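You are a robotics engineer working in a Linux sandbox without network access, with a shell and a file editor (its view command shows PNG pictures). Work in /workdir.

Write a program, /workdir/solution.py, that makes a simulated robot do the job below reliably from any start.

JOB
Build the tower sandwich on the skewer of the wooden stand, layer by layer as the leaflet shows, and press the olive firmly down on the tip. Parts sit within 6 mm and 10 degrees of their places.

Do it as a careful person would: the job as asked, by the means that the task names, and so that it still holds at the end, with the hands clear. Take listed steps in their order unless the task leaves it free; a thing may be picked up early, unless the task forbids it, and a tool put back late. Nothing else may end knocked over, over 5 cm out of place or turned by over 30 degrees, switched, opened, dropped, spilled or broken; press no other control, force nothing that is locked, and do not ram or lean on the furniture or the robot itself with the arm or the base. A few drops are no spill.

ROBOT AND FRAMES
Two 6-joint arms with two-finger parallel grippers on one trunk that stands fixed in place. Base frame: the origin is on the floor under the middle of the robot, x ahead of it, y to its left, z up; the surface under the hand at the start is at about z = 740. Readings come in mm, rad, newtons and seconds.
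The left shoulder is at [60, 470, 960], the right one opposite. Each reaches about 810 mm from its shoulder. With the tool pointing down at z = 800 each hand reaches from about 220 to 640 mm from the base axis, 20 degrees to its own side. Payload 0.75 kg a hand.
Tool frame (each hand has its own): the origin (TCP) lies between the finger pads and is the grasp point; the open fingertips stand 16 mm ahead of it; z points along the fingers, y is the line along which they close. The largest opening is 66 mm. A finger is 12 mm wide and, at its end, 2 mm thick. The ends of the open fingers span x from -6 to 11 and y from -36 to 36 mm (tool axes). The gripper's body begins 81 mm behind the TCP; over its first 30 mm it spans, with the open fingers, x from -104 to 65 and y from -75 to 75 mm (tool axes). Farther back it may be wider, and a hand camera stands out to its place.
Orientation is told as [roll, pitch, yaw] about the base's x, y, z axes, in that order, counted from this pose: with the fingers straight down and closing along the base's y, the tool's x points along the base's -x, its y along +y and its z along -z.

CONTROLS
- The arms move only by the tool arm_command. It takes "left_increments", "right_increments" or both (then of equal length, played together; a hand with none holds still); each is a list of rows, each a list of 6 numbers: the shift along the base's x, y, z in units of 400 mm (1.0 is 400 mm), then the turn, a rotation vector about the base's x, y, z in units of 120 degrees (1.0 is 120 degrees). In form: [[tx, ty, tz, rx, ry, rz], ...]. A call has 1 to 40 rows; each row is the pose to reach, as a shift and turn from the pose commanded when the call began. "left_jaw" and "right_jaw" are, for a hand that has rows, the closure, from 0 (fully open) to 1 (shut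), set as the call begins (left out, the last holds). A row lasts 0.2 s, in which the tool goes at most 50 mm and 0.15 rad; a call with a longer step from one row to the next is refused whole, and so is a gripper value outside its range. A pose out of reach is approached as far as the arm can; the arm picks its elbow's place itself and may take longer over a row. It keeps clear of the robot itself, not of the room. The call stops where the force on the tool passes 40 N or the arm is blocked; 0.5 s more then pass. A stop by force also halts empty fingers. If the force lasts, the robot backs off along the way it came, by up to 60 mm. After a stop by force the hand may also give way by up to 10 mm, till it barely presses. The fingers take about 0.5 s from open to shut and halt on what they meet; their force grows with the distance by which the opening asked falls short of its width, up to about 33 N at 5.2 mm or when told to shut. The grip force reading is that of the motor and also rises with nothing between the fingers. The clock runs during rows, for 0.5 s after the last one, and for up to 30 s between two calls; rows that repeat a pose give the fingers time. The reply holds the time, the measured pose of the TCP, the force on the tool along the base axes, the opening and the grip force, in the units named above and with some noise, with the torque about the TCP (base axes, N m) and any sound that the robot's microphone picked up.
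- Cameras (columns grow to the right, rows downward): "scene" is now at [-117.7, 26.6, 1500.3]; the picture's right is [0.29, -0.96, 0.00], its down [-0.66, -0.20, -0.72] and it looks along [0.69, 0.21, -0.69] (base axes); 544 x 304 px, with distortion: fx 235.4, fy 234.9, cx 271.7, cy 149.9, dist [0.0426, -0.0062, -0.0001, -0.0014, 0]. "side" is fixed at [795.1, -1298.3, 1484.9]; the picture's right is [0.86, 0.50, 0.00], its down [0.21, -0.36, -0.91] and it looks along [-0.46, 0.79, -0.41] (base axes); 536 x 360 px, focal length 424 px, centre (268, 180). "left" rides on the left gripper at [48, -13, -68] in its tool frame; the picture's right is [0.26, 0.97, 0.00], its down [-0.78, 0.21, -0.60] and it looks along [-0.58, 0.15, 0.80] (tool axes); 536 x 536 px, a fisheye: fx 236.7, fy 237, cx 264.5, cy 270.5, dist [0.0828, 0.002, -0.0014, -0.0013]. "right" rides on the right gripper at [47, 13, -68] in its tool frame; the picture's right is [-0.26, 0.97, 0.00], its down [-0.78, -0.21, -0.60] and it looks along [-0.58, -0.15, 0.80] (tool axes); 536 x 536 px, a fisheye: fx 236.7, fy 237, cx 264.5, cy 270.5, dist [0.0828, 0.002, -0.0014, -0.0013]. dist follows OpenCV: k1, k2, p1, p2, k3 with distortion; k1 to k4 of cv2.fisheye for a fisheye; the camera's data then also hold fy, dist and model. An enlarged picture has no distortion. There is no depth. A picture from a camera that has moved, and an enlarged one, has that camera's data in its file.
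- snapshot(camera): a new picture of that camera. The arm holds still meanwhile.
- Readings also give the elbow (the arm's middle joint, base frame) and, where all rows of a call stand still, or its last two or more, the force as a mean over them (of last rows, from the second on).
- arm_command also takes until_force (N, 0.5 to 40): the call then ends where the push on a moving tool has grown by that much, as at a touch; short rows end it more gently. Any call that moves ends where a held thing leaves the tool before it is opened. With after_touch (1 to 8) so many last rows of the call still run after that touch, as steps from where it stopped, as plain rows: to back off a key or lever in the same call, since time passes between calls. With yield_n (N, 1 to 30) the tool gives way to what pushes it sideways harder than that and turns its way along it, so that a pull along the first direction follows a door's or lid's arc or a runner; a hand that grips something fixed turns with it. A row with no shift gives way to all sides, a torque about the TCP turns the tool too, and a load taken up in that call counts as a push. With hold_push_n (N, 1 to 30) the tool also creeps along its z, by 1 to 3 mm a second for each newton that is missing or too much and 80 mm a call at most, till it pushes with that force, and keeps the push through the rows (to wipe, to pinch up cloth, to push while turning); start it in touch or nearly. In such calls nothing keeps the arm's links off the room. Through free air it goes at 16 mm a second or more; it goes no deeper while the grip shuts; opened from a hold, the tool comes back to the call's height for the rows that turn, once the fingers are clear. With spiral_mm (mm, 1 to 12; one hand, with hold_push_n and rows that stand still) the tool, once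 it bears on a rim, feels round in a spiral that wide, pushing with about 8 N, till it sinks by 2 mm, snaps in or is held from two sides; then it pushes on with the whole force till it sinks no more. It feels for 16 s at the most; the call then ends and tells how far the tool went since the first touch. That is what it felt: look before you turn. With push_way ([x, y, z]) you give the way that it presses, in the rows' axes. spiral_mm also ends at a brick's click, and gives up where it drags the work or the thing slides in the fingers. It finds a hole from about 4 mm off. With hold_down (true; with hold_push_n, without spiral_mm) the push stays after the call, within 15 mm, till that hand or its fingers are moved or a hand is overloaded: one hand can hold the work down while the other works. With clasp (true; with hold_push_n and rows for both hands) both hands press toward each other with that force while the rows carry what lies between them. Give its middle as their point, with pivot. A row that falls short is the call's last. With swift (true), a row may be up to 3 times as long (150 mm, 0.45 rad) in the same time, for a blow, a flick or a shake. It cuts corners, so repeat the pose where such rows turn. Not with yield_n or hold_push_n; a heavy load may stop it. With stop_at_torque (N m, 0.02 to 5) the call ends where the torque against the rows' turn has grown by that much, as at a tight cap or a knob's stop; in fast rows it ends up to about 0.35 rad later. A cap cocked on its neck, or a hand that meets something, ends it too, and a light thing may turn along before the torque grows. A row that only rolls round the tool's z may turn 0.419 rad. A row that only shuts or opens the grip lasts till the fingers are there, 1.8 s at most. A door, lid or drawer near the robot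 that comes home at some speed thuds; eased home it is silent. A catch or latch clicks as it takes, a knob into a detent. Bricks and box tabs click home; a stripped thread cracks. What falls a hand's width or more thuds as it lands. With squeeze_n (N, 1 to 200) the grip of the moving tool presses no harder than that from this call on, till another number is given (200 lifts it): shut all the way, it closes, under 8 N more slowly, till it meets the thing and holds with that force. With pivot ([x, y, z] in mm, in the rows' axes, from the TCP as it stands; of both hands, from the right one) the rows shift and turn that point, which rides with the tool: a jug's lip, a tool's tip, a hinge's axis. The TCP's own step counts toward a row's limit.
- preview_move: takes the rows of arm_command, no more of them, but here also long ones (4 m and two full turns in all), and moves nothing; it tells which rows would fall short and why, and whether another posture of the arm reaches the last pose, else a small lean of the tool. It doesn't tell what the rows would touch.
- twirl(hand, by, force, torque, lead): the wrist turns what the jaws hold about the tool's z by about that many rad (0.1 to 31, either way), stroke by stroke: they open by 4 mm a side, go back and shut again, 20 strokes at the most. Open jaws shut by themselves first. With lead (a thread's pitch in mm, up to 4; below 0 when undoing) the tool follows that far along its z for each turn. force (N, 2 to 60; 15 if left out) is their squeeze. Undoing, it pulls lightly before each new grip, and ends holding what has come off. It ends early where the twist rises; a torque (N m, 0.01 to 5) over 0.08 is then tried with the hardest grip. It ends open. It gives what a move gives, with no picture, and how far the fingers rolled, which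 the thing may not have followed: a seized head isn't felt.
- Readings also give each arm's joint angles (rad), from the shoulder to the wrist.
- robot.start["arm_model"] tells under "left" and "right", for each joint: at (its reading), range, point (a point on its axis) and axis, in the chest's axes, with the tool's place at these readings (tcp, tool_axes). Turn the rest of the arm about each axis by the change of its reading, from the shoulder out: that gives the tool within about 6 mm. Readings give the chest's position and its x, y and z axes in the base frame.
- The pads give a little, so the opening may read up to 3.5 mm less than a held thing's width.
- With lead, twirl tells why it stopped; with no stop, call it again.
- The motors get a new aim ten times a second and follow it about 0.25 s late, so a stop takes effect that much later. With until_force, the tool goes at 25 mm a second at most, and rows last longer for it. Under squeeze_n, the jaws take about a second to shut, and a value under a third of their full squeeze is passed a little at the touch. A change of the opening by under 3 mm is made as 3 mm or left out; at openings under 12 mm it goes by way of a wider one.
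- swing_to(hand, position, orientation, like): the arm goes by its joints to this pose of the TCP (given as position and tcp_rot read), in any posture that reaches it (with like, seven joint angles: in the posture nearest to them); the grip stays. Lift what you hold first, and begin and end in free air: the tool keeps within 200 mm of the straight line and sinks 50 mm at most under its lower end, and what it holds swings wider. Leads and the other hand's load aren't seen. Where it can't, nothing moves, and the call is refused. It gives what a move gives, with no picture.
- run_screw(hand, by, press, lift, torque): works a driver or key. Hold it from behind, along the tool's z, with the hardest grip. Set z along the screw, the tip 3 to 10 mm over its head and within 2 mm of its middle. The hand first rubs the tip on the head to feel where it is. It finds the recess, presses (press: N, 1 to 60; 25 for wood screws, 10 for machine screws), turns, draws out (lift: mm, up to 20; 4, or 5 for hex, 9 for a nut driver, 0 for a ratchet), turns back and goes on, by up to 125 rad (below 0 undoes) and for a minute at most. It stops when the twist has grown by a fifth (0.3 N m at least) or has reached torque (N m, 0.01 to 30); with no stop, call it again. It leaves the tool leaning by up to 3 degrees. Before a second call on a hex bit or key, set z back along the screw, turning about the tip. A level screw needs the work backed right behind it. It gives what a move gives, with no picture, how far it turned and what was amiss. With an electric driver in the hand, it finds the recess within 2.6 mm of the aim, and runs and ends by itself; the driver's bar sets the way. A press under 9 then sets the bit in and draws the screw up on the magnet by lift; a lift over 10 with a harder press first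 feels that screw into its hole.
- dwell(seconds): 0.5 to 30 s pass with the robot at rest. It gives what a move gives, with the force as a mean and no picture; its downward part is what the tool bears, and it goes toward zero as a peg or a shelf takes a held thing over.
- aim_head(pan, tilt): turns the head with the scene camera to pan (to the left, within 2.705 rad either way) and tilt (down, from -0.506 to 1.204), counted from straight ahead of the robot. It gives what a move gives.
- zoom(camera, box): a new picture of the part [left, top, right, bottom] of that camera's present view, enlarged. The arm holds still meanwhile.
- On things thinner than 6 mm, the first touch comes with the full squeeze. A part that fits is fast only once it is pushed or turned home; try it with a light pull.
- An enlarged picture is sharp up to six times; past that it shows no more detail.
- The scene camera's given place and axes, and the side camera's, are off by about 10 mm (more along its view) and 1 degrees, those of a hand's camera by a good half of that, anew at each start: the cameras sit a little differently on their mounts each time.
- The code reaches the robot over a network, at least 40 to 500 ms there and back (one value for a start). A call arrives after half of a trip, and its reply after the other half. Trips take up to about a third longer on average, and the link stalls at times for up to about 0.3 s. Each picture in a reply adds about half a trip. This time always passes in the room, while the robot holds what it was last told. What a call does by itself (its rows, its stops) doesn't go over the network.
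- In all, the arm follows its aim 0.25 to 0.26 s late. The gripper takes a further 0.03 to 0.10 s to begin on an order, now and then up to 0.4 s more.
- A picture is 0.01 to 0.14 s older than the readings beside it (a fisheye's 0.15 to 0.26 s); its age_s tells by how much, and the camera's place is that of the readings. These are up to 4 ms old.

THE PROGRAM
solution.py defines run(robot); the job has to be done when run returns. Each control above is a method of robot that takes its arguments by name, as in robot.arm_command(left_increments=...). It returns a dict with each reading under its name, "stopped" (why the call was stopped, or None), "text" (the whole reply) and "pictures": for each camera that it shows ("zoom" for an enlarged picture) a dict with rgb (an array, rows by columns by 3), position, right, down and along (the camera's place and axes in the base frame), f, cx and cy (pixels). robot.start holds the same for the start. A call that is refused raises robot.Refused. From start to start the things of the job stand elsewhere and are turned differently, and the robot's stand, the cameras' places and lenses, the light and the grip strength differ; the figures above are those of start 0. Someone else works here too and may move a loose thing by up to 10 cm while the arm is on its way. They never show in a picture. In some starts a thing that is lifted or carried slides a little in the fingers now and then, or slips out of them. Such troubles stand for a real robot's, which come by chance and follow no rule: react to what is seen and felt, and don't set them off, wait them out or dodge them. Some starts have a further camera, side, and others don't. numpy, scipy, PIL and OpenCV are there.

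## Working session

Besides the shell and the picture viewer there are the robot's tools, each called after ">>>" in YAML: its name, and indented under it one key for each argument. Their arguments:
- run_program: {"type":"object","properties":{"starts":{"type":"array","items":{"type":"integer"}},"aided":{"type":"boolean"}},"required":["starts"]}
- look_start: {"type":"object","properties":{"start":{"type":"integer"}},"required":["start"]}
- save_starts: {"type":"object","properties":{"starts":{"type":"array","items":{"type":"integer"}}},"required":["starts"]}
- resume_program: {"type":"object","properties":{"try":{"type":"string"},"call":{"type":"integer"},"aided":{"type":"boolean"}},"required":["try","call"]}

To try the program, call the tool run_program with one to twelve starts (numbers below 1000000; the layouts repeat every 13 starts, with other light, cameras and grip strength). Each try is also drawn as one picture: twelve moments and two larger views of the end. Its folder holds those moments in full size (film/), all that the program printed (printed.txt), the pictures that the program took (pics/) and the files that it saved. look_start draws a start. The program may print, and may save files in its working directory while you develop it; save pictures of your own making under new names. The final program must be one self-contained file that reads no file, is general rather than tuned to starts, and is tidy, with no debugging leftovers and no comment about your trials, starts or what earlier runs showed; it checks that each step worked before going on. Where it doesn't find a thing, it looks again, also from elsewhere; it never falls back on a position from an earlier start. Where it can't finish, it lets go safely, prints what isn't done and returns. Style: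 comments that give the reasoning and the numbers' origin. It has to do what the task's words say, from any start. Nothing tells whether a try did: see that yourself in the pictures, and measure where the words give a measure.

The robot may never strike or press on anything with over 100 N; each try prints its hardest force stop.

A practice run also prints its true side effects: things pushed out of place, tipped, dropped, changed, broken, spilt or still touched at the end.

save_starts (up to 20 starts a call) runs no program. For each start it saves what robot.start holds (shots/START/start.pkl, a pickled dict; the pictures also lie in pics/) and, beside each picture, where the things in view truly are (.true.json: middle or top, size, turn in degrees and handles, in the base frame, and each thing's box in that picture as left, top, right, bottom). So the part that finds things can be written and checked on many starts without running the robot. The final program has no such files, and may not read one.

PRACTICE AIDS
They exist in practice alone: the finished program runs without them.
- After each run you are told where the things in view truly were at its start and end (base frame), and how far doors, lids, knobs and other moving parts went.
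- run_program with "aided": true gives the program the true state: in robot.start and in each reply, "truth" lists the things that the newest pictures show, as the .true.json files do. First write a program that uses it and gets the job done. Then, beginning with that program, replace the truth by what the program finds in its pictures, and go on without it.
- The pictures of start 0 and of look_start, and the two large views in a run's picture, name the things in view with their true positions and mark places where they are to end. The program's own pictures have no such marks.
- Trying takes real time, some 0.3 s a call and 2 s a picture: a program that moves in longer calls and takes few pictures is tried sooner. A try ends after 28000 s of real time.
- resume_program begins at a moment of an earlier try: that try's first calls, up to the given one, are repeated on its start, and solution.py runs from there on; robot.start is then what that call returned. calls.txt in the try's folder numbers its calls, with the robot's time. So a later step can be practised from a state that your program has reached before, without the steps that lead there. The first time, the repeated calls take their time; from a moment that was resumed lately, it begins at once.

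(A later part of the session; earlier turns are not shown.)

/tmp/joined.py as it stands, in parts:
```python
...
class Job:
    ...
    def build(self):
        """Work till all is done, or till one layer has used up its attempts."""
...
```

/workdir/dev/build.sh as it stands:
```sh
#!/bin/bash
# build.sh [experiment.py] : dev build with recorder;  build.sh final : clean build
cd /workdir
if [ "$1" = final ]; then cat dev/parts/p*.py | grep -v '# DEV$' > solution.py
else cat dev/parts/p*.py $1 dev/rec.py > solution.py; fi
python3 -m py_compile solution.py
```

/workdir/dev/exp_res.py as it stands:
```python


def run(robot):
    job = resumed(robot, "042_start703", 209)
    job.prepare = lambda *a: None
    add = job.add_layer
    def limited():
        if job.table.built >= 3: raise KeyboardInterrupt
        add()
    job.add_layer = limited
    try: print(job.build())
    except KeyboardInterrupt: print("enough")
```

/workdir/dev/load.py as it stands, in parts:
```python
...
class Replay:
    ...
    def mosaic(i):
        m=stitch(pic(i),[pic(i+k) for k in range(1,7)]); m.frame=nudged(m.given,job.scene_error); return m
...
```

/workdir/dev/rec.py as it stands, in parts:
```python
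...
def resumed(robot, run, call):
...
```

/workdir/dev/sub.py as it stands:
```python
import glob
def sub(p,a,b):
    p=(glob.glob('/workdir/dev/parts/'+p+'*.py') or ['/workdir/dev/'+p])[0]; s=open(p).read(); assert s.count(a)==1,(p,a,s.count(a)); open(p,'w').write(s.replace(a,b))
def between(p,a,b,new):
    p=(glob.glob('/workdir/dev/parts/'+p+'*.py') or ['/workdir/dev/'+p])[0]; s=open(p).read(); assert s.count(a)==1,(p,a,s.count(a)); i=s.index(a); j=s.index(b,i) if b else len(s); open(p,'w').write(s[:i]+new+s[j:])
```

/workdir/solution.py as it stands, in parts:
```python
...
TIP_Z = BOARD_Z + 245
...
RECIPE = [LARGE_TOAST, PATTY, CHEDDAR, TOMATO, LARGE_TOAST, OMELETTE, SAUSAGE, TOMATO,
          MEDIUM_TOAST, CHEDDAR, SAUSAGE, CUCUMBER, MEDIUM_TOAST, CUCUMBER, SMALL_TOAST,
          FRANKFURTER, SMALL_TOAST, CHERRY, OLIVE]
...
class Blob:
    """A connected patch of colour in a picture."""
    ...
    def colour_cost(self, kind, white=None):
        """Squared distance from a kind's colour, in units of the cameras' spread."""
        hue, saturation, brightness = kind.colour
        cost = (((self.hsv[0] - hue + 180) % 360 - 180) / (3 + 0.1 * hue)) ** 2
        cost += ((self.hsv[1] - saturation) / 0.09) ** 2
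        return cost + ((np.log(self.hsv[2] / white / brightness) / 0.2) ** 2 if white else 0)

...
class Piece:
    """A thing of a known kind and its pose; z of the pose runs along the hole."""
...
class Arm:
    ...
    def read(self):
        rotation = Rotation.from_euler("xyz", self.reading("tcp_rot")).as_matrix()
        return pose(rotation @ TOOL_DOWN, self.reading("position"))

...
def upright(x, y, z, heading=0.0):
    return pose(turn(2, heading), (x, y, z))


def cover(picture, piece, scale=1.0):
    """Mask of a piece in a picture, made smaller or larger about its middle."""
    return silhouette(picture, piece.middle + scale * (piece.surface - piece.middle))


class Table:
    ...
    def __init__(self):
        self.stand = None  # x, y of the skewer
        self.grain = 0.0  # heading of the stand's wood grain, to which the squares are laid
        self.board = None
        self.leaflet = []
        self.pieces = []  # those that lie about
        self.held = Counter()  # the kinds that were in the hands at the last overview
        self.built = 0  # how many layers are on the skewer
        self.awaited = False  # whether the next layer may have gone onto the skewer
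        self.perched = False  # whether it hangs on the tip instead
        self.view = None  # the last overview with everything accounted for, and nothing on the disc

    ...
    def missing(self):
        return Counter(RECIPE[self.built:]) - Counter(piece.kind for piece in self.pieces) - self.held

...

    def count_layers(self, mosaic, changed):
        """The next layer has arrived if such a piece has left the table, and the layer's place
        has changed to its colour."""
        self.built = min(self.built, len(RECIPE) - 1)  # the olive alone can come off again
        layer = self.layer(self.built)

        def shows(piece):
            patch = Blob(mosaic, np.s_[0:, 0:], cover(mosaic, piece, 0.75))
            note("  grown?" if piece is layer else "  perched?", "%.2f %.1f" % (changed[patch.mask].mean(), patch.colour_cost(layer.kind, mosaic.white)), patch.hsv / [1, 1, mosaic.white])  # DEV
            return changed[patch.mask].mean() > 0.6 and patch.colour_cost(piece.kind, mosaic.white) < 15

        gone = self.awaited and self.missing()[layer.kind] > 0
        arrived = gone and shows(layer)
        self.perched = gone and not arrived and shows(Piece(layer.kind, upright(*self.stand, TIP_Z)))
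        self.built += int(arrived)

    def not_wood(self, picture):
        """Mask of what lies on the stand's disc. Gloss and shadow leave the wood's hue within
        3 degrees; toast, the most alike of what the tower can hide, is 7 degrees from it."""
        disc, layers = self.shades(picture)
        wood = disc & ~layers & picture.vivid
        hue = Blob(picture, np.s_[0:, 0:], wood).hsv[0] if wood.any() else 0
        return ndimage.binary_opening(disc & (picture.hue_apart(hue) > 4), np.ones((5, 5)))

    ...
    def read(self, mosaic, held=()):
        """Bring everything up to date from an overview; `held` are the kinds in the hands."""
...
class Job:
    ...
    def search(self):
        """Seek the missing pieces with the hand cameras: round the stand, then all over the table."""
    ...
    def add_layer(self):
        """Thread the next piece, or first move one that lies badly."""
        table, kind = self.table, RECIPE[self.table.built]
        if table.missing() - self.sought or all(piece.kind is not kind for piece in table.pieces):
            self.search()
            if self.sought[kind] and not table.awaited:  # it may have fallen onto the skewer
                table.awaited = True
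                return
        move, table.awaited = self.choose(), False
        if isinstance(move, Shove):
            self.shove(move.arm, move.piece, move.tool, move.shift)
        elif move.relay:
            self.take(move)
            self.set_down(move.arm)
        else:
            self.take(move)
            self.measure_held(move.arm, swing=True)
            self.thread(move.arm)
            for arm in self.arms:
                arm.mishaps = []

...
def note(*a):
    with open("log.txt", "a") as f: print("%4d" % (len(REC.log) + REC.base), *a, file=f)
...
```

```bash
cd /workdir && python3 - <<'E'
exec(open('dev/sub.py').read())
sub('p8','''        self.awaited = False  # whether the next layer may have gone onto the skewer
        self.perched = False  # whether it hangs on the tip instead
''','''        self.awaited = False  # whether the next layer has been seen to pass the tip
        self.perched = False  # whether it has stuck there
''')
between('p8','    def count_layers','    def not_wood','''    def count_layers(self, mosaic, changed):
        """The next layer has arrived if such a piece has left the table, and the layer's place has
        changed to its colour: four fifths of it at least, where it is much like the one below.
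        A piece that has fallen close by the skewer can change two thirds."""
        self.built = min(self.built, len(RECIPE) - 1)  # the olive alone can come off again
        layer, share = self.layer(self.built), 0.6 if self.awaited else 0.78

        def shows(piece):
            patch = Blob(mosaic, np.s_[0:, 0:], cover(mosaic, piece, 0.75))
            note("  grown?" if piece is layer else "  perched?", "%.2f %.1f" % (changed[patch.mask].mean(), patch.colour_cost(layer.kind, mosaic.white)), patch.hsv / [1, 1, mosaic.white])  # DEV
            return (self.missing()[piece.kind] > 0 and changed[patch.mask].mean() > share
                    and patch.colour_cost(piece.kind, mosaic.white) < 15)

        arrived, on_tip = shows(layer), Piece(layer.kind, upright(*self.stand, TIP_Z))
        self.perched = self.awaited and not arrived and shows(on_tip)
        self.built += int(arrived)

''')
sub('pa','''            self.search()
            if self.sought[kind] and not table.awaited:  # it may have fallen onto the skewer
                table.awaited = True
                return
''','''            self.search()
''')
E
sed -i 's/"042_start703", 209/"042_start703", 210/' dev/exp_res.py; dev/build.sh dev/exp_res.py; grep -n "def add_layer" -A8 solution.py
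python3 - <<'E'
import pickle
for r in ('042_start705','042_start706'):
    d=pickle.load(open(f'/workdir/runs/{r}/state.pkl','rb'))
    print([(s['call'],s['layers']) for s in d['states'] if 150<s['call']<260 or 880<s['call']<1000])
E
```

```text
2114:    def add_layer(self):
2115-        """Thread the next piece, or first move one that lies badly."""
2116-        table, kind = self.table, RECIPE[self.table.built]
2117-        if table.missing() - self.sought or all(piece.kind is not kind for piece in table.pieces):
2118-            self.search()
2119-        move, table.awaited = self.choose(), False
2120-        if isinstance(move, Shove):
2121-            self.shove(move.arm, move.piece, move.tool, move.shift)
2122-        elif move.relay:
[(181, 0), (199, 1), (215, 2), (235, 2), (899, 18), (920, 19)]
[(168, 0), (187, 1), (210, 1), (229, 1), (909, 16), (927, 17), (956, 17)]
```

>>> resume_program:
  try: "042_start703"
  call: 210

```text
start 703: the program ran to its end; ended at 603 s after 98 calls; force stops 0; side effects: none; picture: runs/044_start703/film.png
truly, at the start (base frame, mm): wooden skewer stand middle [384.0, 118.0, 874.0], turned -81.0 degrees; large toast square middle [672.0, 383.0, 746.0], turned 153.0 degrees; chicken patty middle [573.0, 295.0, 758.0], turned 19.0 degrees; cheddar square middle [377.0, -94.0, 756.0], turned 174.0 degrees; tomato round middle [588.0, -286.0, 756.0], turned 63.0 degrees; large toast square middle [582.0, 508.0, 758.0], turned -30.0 degrees; omelette square middle [465.0, 245.0, 757.0], turned -91.0 degrees; sausage round middle [497.0, -244.0, 757.0], turned 85.0 degrees; tomato round middle [541.0, -163.0, 756.0], turned -103.0 degrees; medium toast square middle [449.0, 336.0, 758.0],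 turned -108.0 degrees; cheddar square middle [575.0, 133.0, 756.0], turned -136.0 degrees; sausage round middle [429.0, -257.0, 757.0], turned 173.0 degrees; cucumber round middle [335.0, -239.0, 756.0], turned -141.0 degrees; medium toast square middle [445.0, 519.0, 758.0], turned 51.0 degrees; cucumber round middle [335.0, -166.0, 756.0], turned 122.0 degrees; small toast square middle [296.0, 421.0, 757.0], turned -126.0 degrees
truly, at the end (base frame, mm): wooden skewer stand middle [384.0, 118.0, 874.0], turned -81.0 degrees; large toast square middle [672.0, 383.0, 746.0], turned 153.0 degrees; chicken patty middle [385.0, 119.0, 791.0], turned 147.0 degrees; cheddar square middle [377.0, -94.0, 756.0], turned 174.0 degrees; tomato round middle [588.0, -286.0, 756.0], turned 63.0 degrees; large toast square middle [383.0, 119.0, 778.0], turned -82.0 degrees; omelette square middle [465.0, 245.0, 757.0], turned -91.0 degrees; sausage round middle [497.0, -244.0, 757.0], turned 85.0 degrees; tomato round middle [541.0, -163.0, 756.0], turned -103.0 degrees; medium toast square middle [449.0, 336.0, 758.0], turned -108.0 degrees; cheddar square middle [383.0, 119.0, 802.0], turned -82.0 degrees; sausage round middle [429.0, -257.0, 757.0], turned 173.0 degrees; cucumber round middle [335.0, -239.0, 756.0], turned -141.0 degrees; medium toast square middle [445.0, 519.0, 758.0], turned 51.0 degrees; cucumber round middle [335.0, -166.0, 756.0], turned 122.0 degrees; small toast square middle [296.0, 421.0, 757.0], turned -126.0 degrees
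Layer 2: the chicken patty doesn't lie as it seemed to.
enough
real 199 s {'snapshot': 8, 'zoom': 43, 'arm_command': 133} cpu 16 MB 414
```

```bash
cd /workdir && cut -c1-200 runs/044_start703/log.txt | head -30; sed -i 's/"042_start703", 210/"042_start705", 199/' dev/exp_res.py; dev/build.sh dev/exp_res.py
```

```text
 217   grown? 0.09 6.8 [35.57  0.53  0.84]
 217   found chicken patty at (394, 164, 785) tilt 0.32
 217 table 1 [378.16 117.23] 98.7 18 []
 217 LAYER 2 chicken patty at (394, 164, 785) tilt 0.32 left lean -0.7 cost 6.8 heading 35 RELAY
 219   merged
 219   locate [-0.37  0.27  0.15] [0.06 0.32 0.95] 1.88
 219     both [-0.38  0.25  0.16] [0.05 0.32 0.95] 1.86
 219 <run_path>.Trouble: the chicken patty doesn't lie as it seemed to < advance:2145 limited:2193 add_layer:2123 take:1910 locate:1897
 227   grown? 0.09 6.8 [35.45  0.53  0.85]
 227   found chicken patty at (397, 165, 786) tilt 0.37
 227 table 1 [378.18 117.23] 98.7 18 []
 227 SHOVE chicken patty at (397, 165, 786) left [44.5   6.69  0.  ] cost 3.3 [ 0.78 -0.09 -0.62] [349.89 160.4  791.7 ]
 230   shove [-0.54 -0.84  0.52] [-1.8, 7.6, 5.2]
 231   shove [-0.56  1.66 -0.06] [-4.8, 6.9, 6.2]
 232   shove [-0.41 -1.92 -0.25] [-5.4, 6.4, 5.8]
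 233   shove [-0.37  1.08 -0.35] [-5.7, 5.5, 6.5]
 242   grown? 0.01 7.0 [35.35  0.52  0.86]
 242   found chicken patty at (428, 187, 771) tilt 0.63
 242 table 1 [378.18 117.26] 98.7 18 []
 242 LAYER 2 chicken patty at (428, 187, 771) tilt 0.63 left lean -0.75 cost 0.6 heading -102 
 244   merged
 244   locate [-0.87 -0.01  0.72] [0.25 0.57 0.78] 1.46
 244     both [-0.71 -0.31  0.57] [0.3  0.54 0.79] 1.48
 247   at grip [-0.73  0.87 -0.02  0.02  0.17 -0.15]
 250   held [1.05 0.7 ] 0.74 swing 7.5 0.56 width 52.2 3.3
 253   tip [0.35 0.35] 0.62 heading 64 cost 3.4
 255   held [-1.05 -0.5 ] 0.70 swing 0.0 0.00 width 52.2 3.8
 257   through [-0.63  0.7   1.5 ]
 258   held [-0.15 -0.05] 0.69 swing 0.0 0.00 width 52.2 2.9
 263   down [-0.11  0.31 -0.78] [-9.9, 6.0, 4.1] 52.2
```

>>> resume_program:
  try: "042_start705"
  call: 199

```text
start 705: the program ran to its end; ended at 668 s after 141 calls; force stops 0; side effects: none; picture: runs/045_start705/film.png
truly, at the start (base frame, mm): wooden skewer stand middle [450.0, 90.0, 874.0], turned -90.0 degrees; large toast square middle [577.0, 337.0, 758.0], turned 77.0 degrees; chicken patty middle [538.0, 217.0, 758.0], turned 110.0 degrees; cheddar square middle [417.0, -122.0, 756.0], turned 20.0 degrees; tomato round middle [627.0, -171.0, 754.0], turned 88.0 degrees; large toast square middle [507.0, 513.0, 758.0], turned -66.0 degrees; omelette square middle [392.0, 294.0, 757.0], turned 59.0 degrees; sausage round middle [454.0, -263.0, 757.0], turned -123.0 degrees; tomato round middle [554.0, -218.0, 756.0], turned 115.0 degrees; medium toast square middle [306.0, 376.0, 758.0], turned -171.0 degrees; cheddar square middle [542.0, -80.0, 756.0], turned 158.0 degrees; sausage round middle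 [322.0, -225.0, 757.0], turned 102.0 degrees; cucumber round middle [374.0, -305.0, 756.0], turned 81.0 degrees; medium toast square middle [475.0, 351.0, 758.0], turned -28.0 degrees; cucumber round middle [387.0, -240.0, 756.0], turned -82.0 degrees; small toast square middle [336.0, 115.0, 758.0], turned 12.0 degrees
truly, at the end (base frame, mm): wooden skewer stand middle [450.0, 90.0, 874.0], turned -90.0 degrees; large toast square middle [577.0, 337.0, 758.0], turned 77.0 degrees; chicken patty middle [450.0, 90.0, 791.0], turned 55.0 degrees; cheddar square middle [417.0, -122.0, 756.0], turned 20.0 degrees; tomato round middle [627.0, -171.0, 754.0], turned 88.0 degrees; large toast square middle [448.0, 90.0, 778.0], turned -179.0 degrees; omelette square middle [392.0, 294.0, 757.0], turned 59.0 degrees; sausage round middle [454.0, -263.0, 757.0], turned -123.0 degrees; tomato round middle [554.0, -218.0, 756.0], turned 115.0 degrees; medium toast square middle [306.0, 376.0, 758.0], turned -171.0 degrees; cheddar square middle [451.0, 91.0, 802.0], turned 88.0 degrees; sausage round middle [322.0, -225.0, 757.0], turned 102.0 degrees; cucumber round middle [374.0, -305.0, 756.0], turned 81.0 degrees; medium toast square middle [475.0, 351.0, 758.0], turned -28.0 degrees; cucumber round middle [387.0, -240.0, 756.0], turned -82.0 degrees; small toast square middle [336.0, 115.0, 758.0], turned 12.0 degrees
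Layer 2: the chicken patty can't be gripped as planned.
Layer 2: the left arm finds no free way.
enough
real 216 s {'snapshot': 6, 'zoom': 42, 'arm_command': 148} cpu 22 MB 428
```

```bash
cd /workdir && cut -c1-200 runs/045_start705/log.txt | head -50; sed -n '/def route/,/def look/p' dev/parts/p4_arm.py; cat > dev/exp_res.py <<'E'


def run(robot):
    job = resumed(robot, "042_start706", 956)
    job.prepare = lambda *a: None
    job.table.awaited = True
    print(job.build())
E
dev/build.sh dev/exp_res.py
```

```text
 206   grown? 0.67 2.6 [32.62  0.57  0.67]
 206   found chicken patty at (477, 71, 798) tilt 1.12
 206 table 1 [448.47  93.45] 90.2 18 []
 206 LAYER 2 chicken patty at (477, 71, 798) tilt 1.12 right lean 0.9 cost 17.4 heading 34 RELAY
 208   merged
 208   locate [  9.66  21.49 -11.22] [ 0.37 -0.05  0.93] 1.77
 209   merged
 209   locate [-0.12  0.81 -0.2 ] [ 0.36 -0.04  0.93] 1.60
 209 <run_path>.Trouble: the chicken patty can't be gripped as planned < advance:2145 limited:2193 add_layer:2123 take:1914
 217   grown? 0.67 2.9 [33.04  0.56  0.67]
 217 table 1 [448.47  93.45] 90.2 18 []
 217 LAYER 2 chicken patty at (486, 93, 786) tilt 0.37 left lean 0.3 cost 11.7 heading -35 RELAY
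 219   merged
 219   locate [-0.17 -1.31 -0.02] [0.36 0.03 0.93] 1.19
 222   at grip [-0.59  0.83 -1.06 -0.01  0.16 -0.18]
 224   set down at [373.47 -25.   758.5 ] -80
 224 <run_path>.Trouble: the left arm finds no free way < advance:2145 limited:2193 add_layer:2124 set_down:1980 travel:975 route:966
 232   grown? 0.48 6.8 [35.71  0.53  0.85]
 232 table 1 [448.47  93.46] 90.2 17 []
 232   set down at [373.47 -25.   758.5 ] -80
 245   grown? 0.00 6.9 [35.59  0.53  0.86]
 245   found chicken patty at (372, -24, 759) tilt 0.00
 245 table 1 [448.46  93.47] 90.2 18 []
 245 LAYER 2 chicken patty at (372, -24, 759) tilt 0.00 left lean -0.75 cost 0.2 heading 159 
 248   locate [ 0.19 -0.52  0.02] [ 0. -0.  1.] 0.39
 248     both [ 0.18 -0.47  0.02] [ 0. -0.  1.] 0.23
 250   locate [-0.12 -0.01  0.01] [ 0. -0.  1.] 0.44
 250     both [-0.12  0.05  0.01] [ 0. -0.  1.] 0.24
 252   at grip [ 0.47  0.7  -1.   -0.11 -0.   -0.03]
 255   held [-0.75 -0.2 ] 0.73 swing 0.2 0.87 width 52.3 3.8
 257   tip [ 0.05 -0.25] 0.71 heading -180 cost 0.0
 259   held [-0.45  0.1 ] 0.68 swing 0.0 0.00 width 52.3 3.2
 263   through [ 0.14 -1.23  1.97]
 264   held [0.15 0.1 ] 0.67 swing 0.0 0.00 width 52.3 3.7
 269   down [ 0.07  0.01 -0.43] [-4.8, 9.6, 4.3] 52.3
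 282   grown? 0.97 0.1 [24.45  0.62  0.66]
 282 table 2 [448.45  93.49] 90.2 17 []
 282 LAYER 3 cheddar at (541, -76, 756) tilt 0.00 right lean -0.7 cost 6.1 heading -110 RELAY
 284   locate [ 0.06 -0.69 -0.04] [-0.  0.  1.] 0.94
 289   at grip [ 0.39  0.95  1.27 -0.07  0.4   0.01]
 291   set down at [373.47 -25.   756.5 ] 160
 305   grown? 0.00 12.0 [24.5   0.61  0.64]
 305   found cheddar at (375, -25, 756) tilt 0.00
 305 table 2 [448.45  93.48] 90.2 17 []
 305 LAYER 3 cheddar at (375, -25, 756) tilt 0.00 left lean -0.75 cost 0.2 heading 161 
 308   locate [ 0.02 -1.44 -0.02] [-0.  0.  1.] 1.43
 308     both [-0.06 -0.17 -0.02] [-0.  0.  1.] 0.76
 311   at grip [ 0.4   0.48  0.35 -0.05  0.17  0.27]
 314   held [-0.75  0.1 ] 0.74 swing 1.7 0.86 width 36.9 3.8
 316   tip [0.2  0.05] 0.67 heading -180 cost 0.1
    def route(self, goal, boxes, margin):
        """Corner postures of a short way to the goal that keeps a margin from the boxes."""
        start = self.angles
        ends = self.clearance(boxes, np.array([start, goal]))
        body = min(self.clearance(BODY, np.array([start, goal]), table=False).min() - 1, 5)

        def cost(a, b):
            """A leg's length, and a fine for each mm by which it comes too near."""
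            angles = self.sweep(a, b, 2)
            tips, room = self.chain.forward(angles)[:, :3, 3], self.clearance(boxes, angles)
            if room.min() < min(*ends, 8) - 3 or self.clearance(BODY, angles, table=False).min() < body:
                return np.inf
            # The ends may be closer to things than the margin, which builds up from there.
            needed = np.min([np.linalg.norm(tips - self.chain.forward(end)[:3, 3], axis=1) * 0.25
                             + there - 1 for end, there in zip((start, goal), ends)], axis=0)
            return length(a, b) + max(np.max(np.minimum(needed, margin) - room), 0)

        def length(a, b):  # the weights tell roughly how far each joint moves the hand
            return np.linalg.norm((b - a) * [3, 3, 2, 0.5, 1, 0.3])

        def detours(angles):
            tool = self.chain.forward(angles)
            inward = np.r_[unit((self.chain.shoulder - tool[:3, 3])[:2]), 0]
            asides = [back * inward for back in (0, 60, 140, 240)] + [
                side * np.cross(UP, inward) for side in (-140, -60, 60, 140)]
            shifts = [up * UP + aside for up in (0, 40, 90, 160, 240, 340) for aside in asides]
            vias = self.chain.inverse(np.array([shifted(tool, shift) for shift in shifts[1:]]))
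            return [(angles, 0)] + [(via, cost(angles, via)) for via in vias[self.slack(vias) > 0]]

        firsts, lasts, best, way = detours(start), detours(goal), np.inf, None
        pairs = [(first + last + length(a, b), a, b) for a, first in firsts for b, last in lasts]
        for least, a, b in sorted(pairs, key=lambda pair: pair[0]):
            if least >= best:
                break
            total = least - length(a, b) + cost(a, b)
            if total < best:
                best, way = total, [start, a, b, goal]
        if way is None:
            raise Trouble(f"the {self.side} arm finds no free way")
        return way

    def travel(self, target, boxes, margin=20, **options):
        """Go to a far pose, round the boxes."""
        goal = self.angles_for(target)
        if self.slack(goal) < -0.02:
            raise Trouble(f"the {self.side} arm can't reach that pose")
        for _ in range(3):
            way, path = self.route(goal, boxes, margin), []
            for a, b in zip(way, way[1:]):
                if a is not b:  # a repeated pose keeps the trailing arm from cutting the corner
                    path += path[-1:] + list(self.sweep(a, b))
            stopped = self.follow(path, **options)
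            if stopped or np.linalg.norm(gap(target, self.tool)[:3]) < 30:
                break
            # A call ends at a row that is out of reach: draw the hand in a little and go on.
            self.follow([self.angles + [0, 0.1, 0.15, 0, 0, 0]], rest=0)
        self.arrive(target, stopped)
        # The sag has changed on the way, so the shoulder may now be at either side of its friction.
        # Its torque tells which: about -3 N m when it was last driven up, and 2 N m when down.
        _, joints, axes = self.chain.links(self.angles)
        torque = axes[1] @ np.cross(joints[4] - joints[1], self.reading("force")) / 1000
        self.lead[1] = self.FRICTION[1] * np.interp(torque, (-2, 1), (1, -1))

    def look(self, point=None, radius=0):
```

>>> resume_program:
  try: "042_start706"
  call: 956

```text
start 706: the program ran to its end; ended at 1751 s after 115 calls; force stops 0; side effects: none; picture: runs/046_start706/film.png
truly, at the start (base frame, mm): wooden skewer stand middle [438.0, 41.0, 874.0], turned -91.0 degrees; large toast square middle [677.0, 368.0, 746.0], turned -16.0 degrees; chicken patty middle [568.0, 125.0, 758.0], turned -171.0 degrees; cheddar square middle [291.0, -118.0, 756.0], turned -23.0 degrees; tomato round middle [608.0, -321.0, 754.0], turned 58.0 degrees; large toast square middle [546.0, 339.0, 758.0], turned -113.0 degrees; omelette square middle [468.0, 204.0, 757.0], turned 125.0 degrees; sausage round middle [474.0, -231.0, 757.0], turned -141.0 degrees; tomato round middle [543.0, -211.0, 756.0], turned -92.0 degrees; medium toast square middle [358.0, 284.0, 758.0], turned 104.0 degrees; cheddar square middle [508.0, -113.0, 756.0], turned 87.0 degrees; sausage round middle [430.0, -363.0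, 757.0], turned 164.0 degrees; cucumber round middle [357.0, -358.0, 756.0], turned -108.0 degrees; medium toast square middle [345.0, 414.0, 758.0], turned -12.0 degrees; cucumber round middle [383.0, -280.0, 756.0], turned -64.0 degrees; small toast square middle [297.0, 94.0, 758.0], turned -158.0 degrees
truly, at the end (base frame, mm): wooden skewer stand middle [438.0, 41.0, 874.0], turned -91.0 degrees; large toast square middle [437.0, 41.0, 821.0], turned 90.0 degrees; chicken patty middle [440.0, 42.0, 791.0], turned 143.0 degrees; cheddar square middle [436.0, 41.0, 874.0], turned -92.0 degrees; tomato round middle [438.0, 41.0, 811.0], turned 83.0 degrees; large toast square middle [440.0, 41.0, 778.0], turned 180.0 degrees; omelette square middle [437.0, 43.0, 833.0], turned 90.0 degrees; sausage round middle [437.0, 41.0, 843.0], turned -74.0 degrees; tomato round middle [437.0, 41.0, 853.0], turned -34.0 degrees; medium toast square middle [436.0, 42.0, 904.0], turned 178.0 degrees; cheddar square middle [437.0, 42.0, 802.0], turned 179.0 degrees; sausage round middle [436.0, 42.0, 883.0], turned -30.0 degrees; cucumber round middle [437.0, 42.0, 893.0], turned 1.0 degrees; medium toast square middle [436.0, 42.0, 863.0], turned 178.0 degrees; cucumber round middle [437.0, 41.0, 914.0], turned 165.0 degrees; small toast square middle [437.0, 42.0, 953.0], turned -89.0 degrees
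True
real 155 s {'snapshot': 4, 'zoom': 22, 'arm_command': 115} cpu 17 MB 538
```

```bash
cd /workdir && cut -c1-200 runs/046_start706/log.txt | grep -v "press \[" | head -50; sed -n '/^class Arm/,/def route/p' dev/parts/p4_arm.py
```

```text
 963   grown? 0.25 93.5 [34.78  0.49  0.76]
 963   perched? 0.96 0.7 [3.96 0.72 0.75]
 963 table 17 [439.31  48.05] 89.7 1 ['cherry tomato']
 963 TAKE OFF cherry tomato left -0.7
 978   grown? 1.00 0.0 [4.11 0.79 0.76]
 978 table 18 [439.3   48.04] 89.7 1 []
 978 LAYER 19 olive at (391, 150, 762) tilt 1.57 left lean -0.7 cost 6.1 heading 38 RELAY
 980   locate [ 0.41 -0.39 -0.01] [0.71 0.7  0.  ] 1.33
 982   locate [-0.85 -0.65  0.01] [0.74 0.67 0.  ] 1.44
 984   at grip [-0.8   1.03 -0.2   0.12  0.24 -0.14]
 986   set down at [339.36 100.   765.5 ] 70
1001   grown? 0.00 46.5 [49.4   0.06  0.91]
1001   found olive at (338, 99, 762) tilt 1.57
1001 table 18 [439.33  48.06] 89.7 1 []
1001 LAYER 19 olive at (338, 99, 762) tilt 1.57 left lean -0.7 cost 6.1 heading -95 RELAY
1003   locate [1.13 0.16 0.03] [ 0.21  0.98 -0.  ] 0.90
1003     both [1.09 0.11 0.01] [ 0.22  0.98 -0.  ] 0.92
1005   at grip [ 0.5   0.97 -0.22 -0.05  0.   -0.1 ]
1007   set down at [339.36 100.   765.5 ] 70
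1021   grown? 0.00 46.0 [51.29  0.06  0.91]
1021   found olive at (340, 100, 765) tilt 0.00
1021 table 18 [439.31  48.07] 89.7 1 []
1021 LAYER 19 olive at (340, 100, 765) tilt 0.00 left lean -0.7 cost 0.0 heading -135 
1023   locate [ 2.09 -0.38 -0.01] [-0.  0.  1.] 0.17
1023     both [ 2.07 -0.35 -0.02] [-0.  0.  1.] 0.27
1025   at grip [ 0.18 -1.35  0.54 -0.33  0.14 -0.28]
1028   held [0.25 1.05] 0.68 swing -0.0 0.00 width 18.9 5.1
1030   tip [ 0.35 -0.4 ] 0.44 heading -180 cost 0.0
1032   held [-0.65 -0.15] 0.67 swing -0.0 0.00 width 18.9 4.7
1037   through [ 0.19 -0.02  0.01]
1038   held [-0.2  -0.45] 0.66 swing -0.0 0.00 width 18.9 4.5
1039   down [0.3  0.63 1.21] [-4.9, 9.7, -1.1] 18.9
1052   grown? 1.00 0.4 [66.71  0.63  0.46]
1052 table 19 [439.34  48.03] 89.7 0 []
1052 PRESS left 85 -0.08
1061   [heard: snap]
1071   grown? 1.00 0.3 [66.08  0.63  0.47]
1071 table 19 [439.31  48.08] 89.7 0 []
class Arm:
    """One arm. Poses handed in and out are true ones, as far as the calibration knows."""

    # The unknown errors and their likely sizes: six joints' zeros, sag of the four loaded
    # joints (rad per m of lever), the place and tilt of the arm's foot, the camera's place and aim.
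    SPREAD = np.array([0.02, 0.02, 0.02, 0.05, 0.05, 0.05, 0.005, 0.006, 0.01, 0.01,
                       1, 1, 2, 0.005, 0.005, 5, 5, 5, 0.012, 0.012, 0.012])
    LONGEST_ROW = np.array([49, 0.145])  # the robot allows 50 mm and 0.15 rad
    STRIDE = np.array([36, 0.12])  # per row, on long moves
    # By so much, at the least, friction lets each joint stay behind its aim.
    FRICTION = np.array([0.002, 0.016, 0.005, 0.002, 0.003, 0.002])
    STIFFNESS = np.array([200, 250, 380, 55, 80, 20])  # N m per rad, after the force readings

    def __init__(self, link, side):
        self.link, self.side, self.sign = link, side, 1 if side == "left" else -1
        start = link.robot.start
        self.chain = Chain(start["arm_model"][side], np.array(start["chest position"]))
        self.errors = np.zeros(len(self.SPREAD))
        self.lead = np.zeros(6)  # how far each joint's aim is ahead of it
        self.lens = Picture(start["pictures"][side], link.tints[side])
        self.mount = np.linalg.inv(self.read) @ self.lens.given
        self.held = None  # the piece in the fingers, with its pose in the tool frame
        self.mishaps = []  # the tool's poses in which a step of the present layer has failed

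    def reading(self, name):
        return self.link.readings[f"{self.side}_{name}"]

    @property
    def read(self):
        rotation = Rotation.from_euler("xyz", self.reading("tcp_rot")).as_matrix()
        return pose(rotation @ TOOL_DOWN, self.reading("position"))

    @property
    def angles(self):
        """The joints' own readings are coarser than the tool's, so they only tell the posture."""
        coarse = self.chain.from_readings(self.reading("joint angles"))
        fine = self.chain.inverse(self.read)
        return fine if np.abs(fine - coarse).max() < 0.05 else coarse

    @property
    def tool(self):
        return self.correction(self.angles, self.errors) @ self.read

    def joint_errors(self, angles, errors):
        return errors[:6] + np.r_[0, errors[6:10], 0] * self.chain.levers(angles)

    def foot_error(self, errors):
        shoulder = self.chain.shoulder
        true_foot = pose(from_rotvec([*errors[13:15], 0]), shoulder + errors[10:13])
        return true_foot @ pose(position=-shoulder)

    @staticmethod
    def mount_error(errors):
        return pose(from_rotvec(errors[18:21]), errors[15:18])

    def correction(self, angles, errors):
        """Takes a pose that is read at these angles to the true one."""
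        true = self.foot_error(errors) @ self.chain.forward(angles + self.joint_errors(angles, errors))
        return true @ np.linalg.inv(self.chain.forward(angles))

    @property
    def camera(self):
        """The hand camera's true pose in the tool frame."""
        return self.mount @ self.mount_error(self.errors)

    def angles_for(self, tool):
        """The angles to be read when the tool is truly at this pose (or stack of poses)."""
        true = self.chain.inverse(np.linalg.inv(self.foot_error(self.errors)) @ tool)
        return true - self.joint_errors(true - self.errors[:6], self.errors)

    def slack(self, angles):
        """How far the posture is from the joints' stops, a straight elbow and a straight wrist."""
        low = np.maximum(self.chain.low + 0.03, [-1.9, 0, 0.38, -2.8, 0.2, -2.9])
        high = np.minimum(self.chain.high - 0.05, [1.9, 2.3, 2.6, 2.8, 2.1, 2.9])
        return np.nan_to_num(np.minimum(angles - low, high - angles), nan=-1).min(axis=-1)

    def clearance(self, boxes, angles, opening=None, table=True):
        """Least gap of hand and forearm from the boxes at these angles (or stack). With no
        opening given, the hand is taken as it is, with what it holds."""
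        balls = hand_balls(self.sign, round(opening or self.reading("width")))
        if self.held and not opening:
            balls = np.vstack([balls, [*self.held.middle, 0.6 * self.held.kind.width]])
        tool, joints, _ = self.chain.links(angles + self.joint_errors(angles, self.errors))
        share = np.linspace(0, 1, 9)[:, None]
        forearm = joints[..., 2, None, :] * (1 - share) + joints[..., 4, None, :] * share
        centres = np.concatenate([place(tool, balls[:, :3]), forearm], axis=-2)
        centres = place(self.foot_error(self.errors), centres)
        return clearance(boxes, centres, np.r_[balls[:, 3], [45] * len(share)], table)

    def send(self, steps, **options):
        """One call with these steps from the commanded pose. Returns why it stopped, if so."""
        rows = np.array(steps) / ([400] * 3 + [np.radians(120)] * 3)
        return self.link.command("arm_command", **options, **{f"{self.side}_increments": rows.tolist()})

    def push(self, newtons):
        """Press down harder by this force, or less hard. Each joint's aim goes ahead by as much as
        the joint will give, so the tool doesn't creep sideways. In free air it sinks instead."""
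        tool, joints, axes = self.chain.links(self.angles)
        torques = np.sum(axes * np.cross(tool[:3, 3] - joints, -newtons * UP), axis=1) / 1000
        step = gap(tool, self.chain.forward(self.angles + torques / self.STIFFNESS))
        shares = np.r_[np.linspace(0, 1, int(abs(newtons) / 3) + 4)[1:], [1] * 4]
        return self.send(shares[:, None] * step)

    def follow(self, path, rest=3, opening=None, **options):
        """Move through these angles, a row each, then rest so that the soft joints settle.

        The rows are reckoned from where the tool has got to, which cancels its sag. A joint that
        turns back has its aim carried across the friction at once. Returns why it stopped, if so.
        """
        path = np.array([self.angles, *path])
        start, aims = self.chain.forward(path[0] + self.lead), []
        for before, after in zip(path, path[1:]):
            self.lead = np.clip(self.lead + 10 * (after - before), -self.FRICTION, self.FRICTION)
            last = aims[-1] if aims else start
            step = gap(last, self.chain.forward(after + self.lead))
            parts = int(np.max(np.linalg.norm(step.reshape(2, 3), axis=1) / self.LONGEST_ROW)) + 1
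            aims += [nudged(last, step * (part + 1) / parts) for part in range(parts)]
        aims += [aims[-1] if aims else start] * rest
        if opening is not None:
            options[f"{self.side}_jaw"] = float(np.clip(1 - opening / WIDEST, 0, 1))
        while aims:
            steps = [gap(start, aim) for aim in aims[:40]]
            # A row's turn is told from the call's start, and must stay below half a circle.
            count = next((i for i, s in enumerate(steps) if np.linalg.norm(s[3:]) > 2.9), len(steps))
            stopped = self.send(steps[:count], **options)
            if stopped:
                return stopped
            start, aims = aims[count - 1], aims[count:]
        return None

    def line(self, start, end, stride):
        """Angles along a straight line between two poses."""
        step = gap(start, end)
        size = max(np.linalg.norm(step[:3]) / stride, np.linalg.norm(step[3:]) / self.STRIDE[1])
        shares = np.linspace(0, 1, int(size) + 2)[1:]
        return self.angles_for(np.array([nudged(start, step * share) for share in shares]))

    def glide(self, target, stride=15, **options):
        """Go straight to a near pose."""
        path = self.line(self.tool, target, stride)
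        if self.slack(path).min() < min(self.slack(self.angles), 0) - 0.1:
            raise Trouble(f"the {self.side} arm can't reach that far")
        self.arrive(target, self.follow(path, **options))

    def arrive(self, target, stopped):
        """Check a move. The soft joints end up to 15 mm off; more than 30 means it fell short."""
        if stopped:
            raise Trouble(f"the {self.side} arm {stopped}")
        if np.linalg.norm(gap(target, self.tool)[:3]) > 30:
            raise Trouble(f"the {self.side} arm fell short of its aim")

    def settle(self, target, level=1.0, height=1.5, **options):
        """Go straight to a near pose, and correct what the joints' friction leaves over."""
        for _ in range(4):
            self.glide(target, **options)
            off = gap(target, self.tool)
            if np.linalg.norm(off[:2]) < level and abs(off[2]) < height:
                return
        if np.linalg.norm(off[:2]) > level + 2 or abs(off[2]) > height + 4:
            raise Trouble(f"the {self.side} arm doesn't get to its aim")

    def sweep(self, start, end, fineness=1):
        """Angles along an even move of all joints, a row's stride apart."""
        shares = np.linspace(0, 1, 9)[:, None]
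        tools = self.chain.forward(start + (end - start) * shares)
        shift = np.linalg.norm(np.diff(tools[:, :3, 3], axis=0), axis=1).max()
        twist = np.linalg.norm(np.diff(tools[:, :3, :3], axis=0), axis=(1, 2)).max() / np.sqrt(2)
        rows = max(8 * shift / self.STRIDE[0], 8 * twist / self.STRIDE[1],
                   np.abs(end - start).max() / 0.15)
        return start + (end - start) * np.linspace(0, 1, int(rows * fineness) + 2)[1:, None]

    def route(self, goal, boxes, margin):
```

View /workdir/runs/046_start706/film.png

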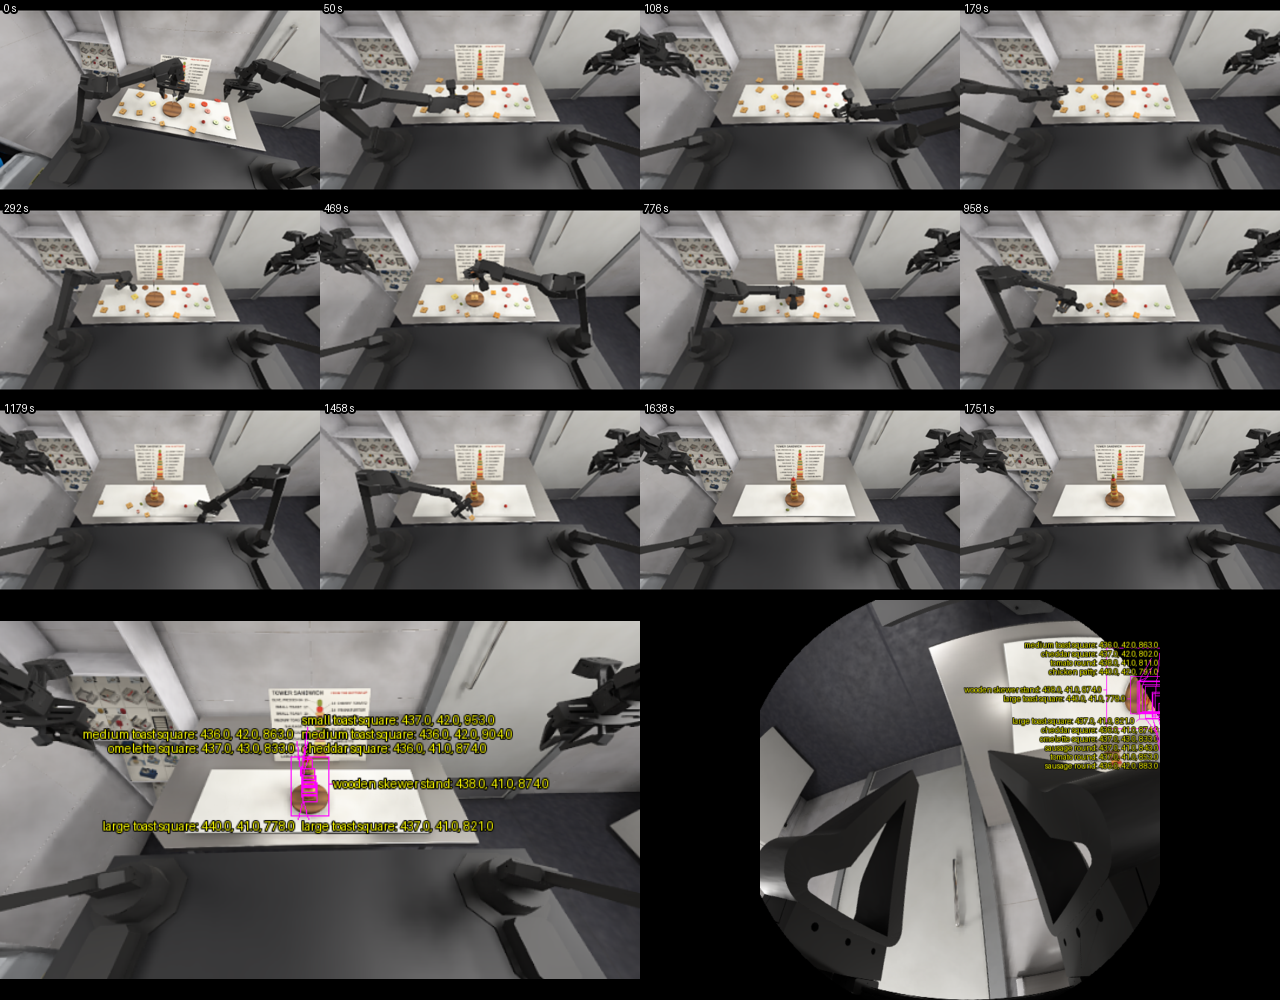

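```bash
cd /workdir && cp -r dev/parts dev/parts_c10 && dev/build.sh
```

```text
(no output)
```

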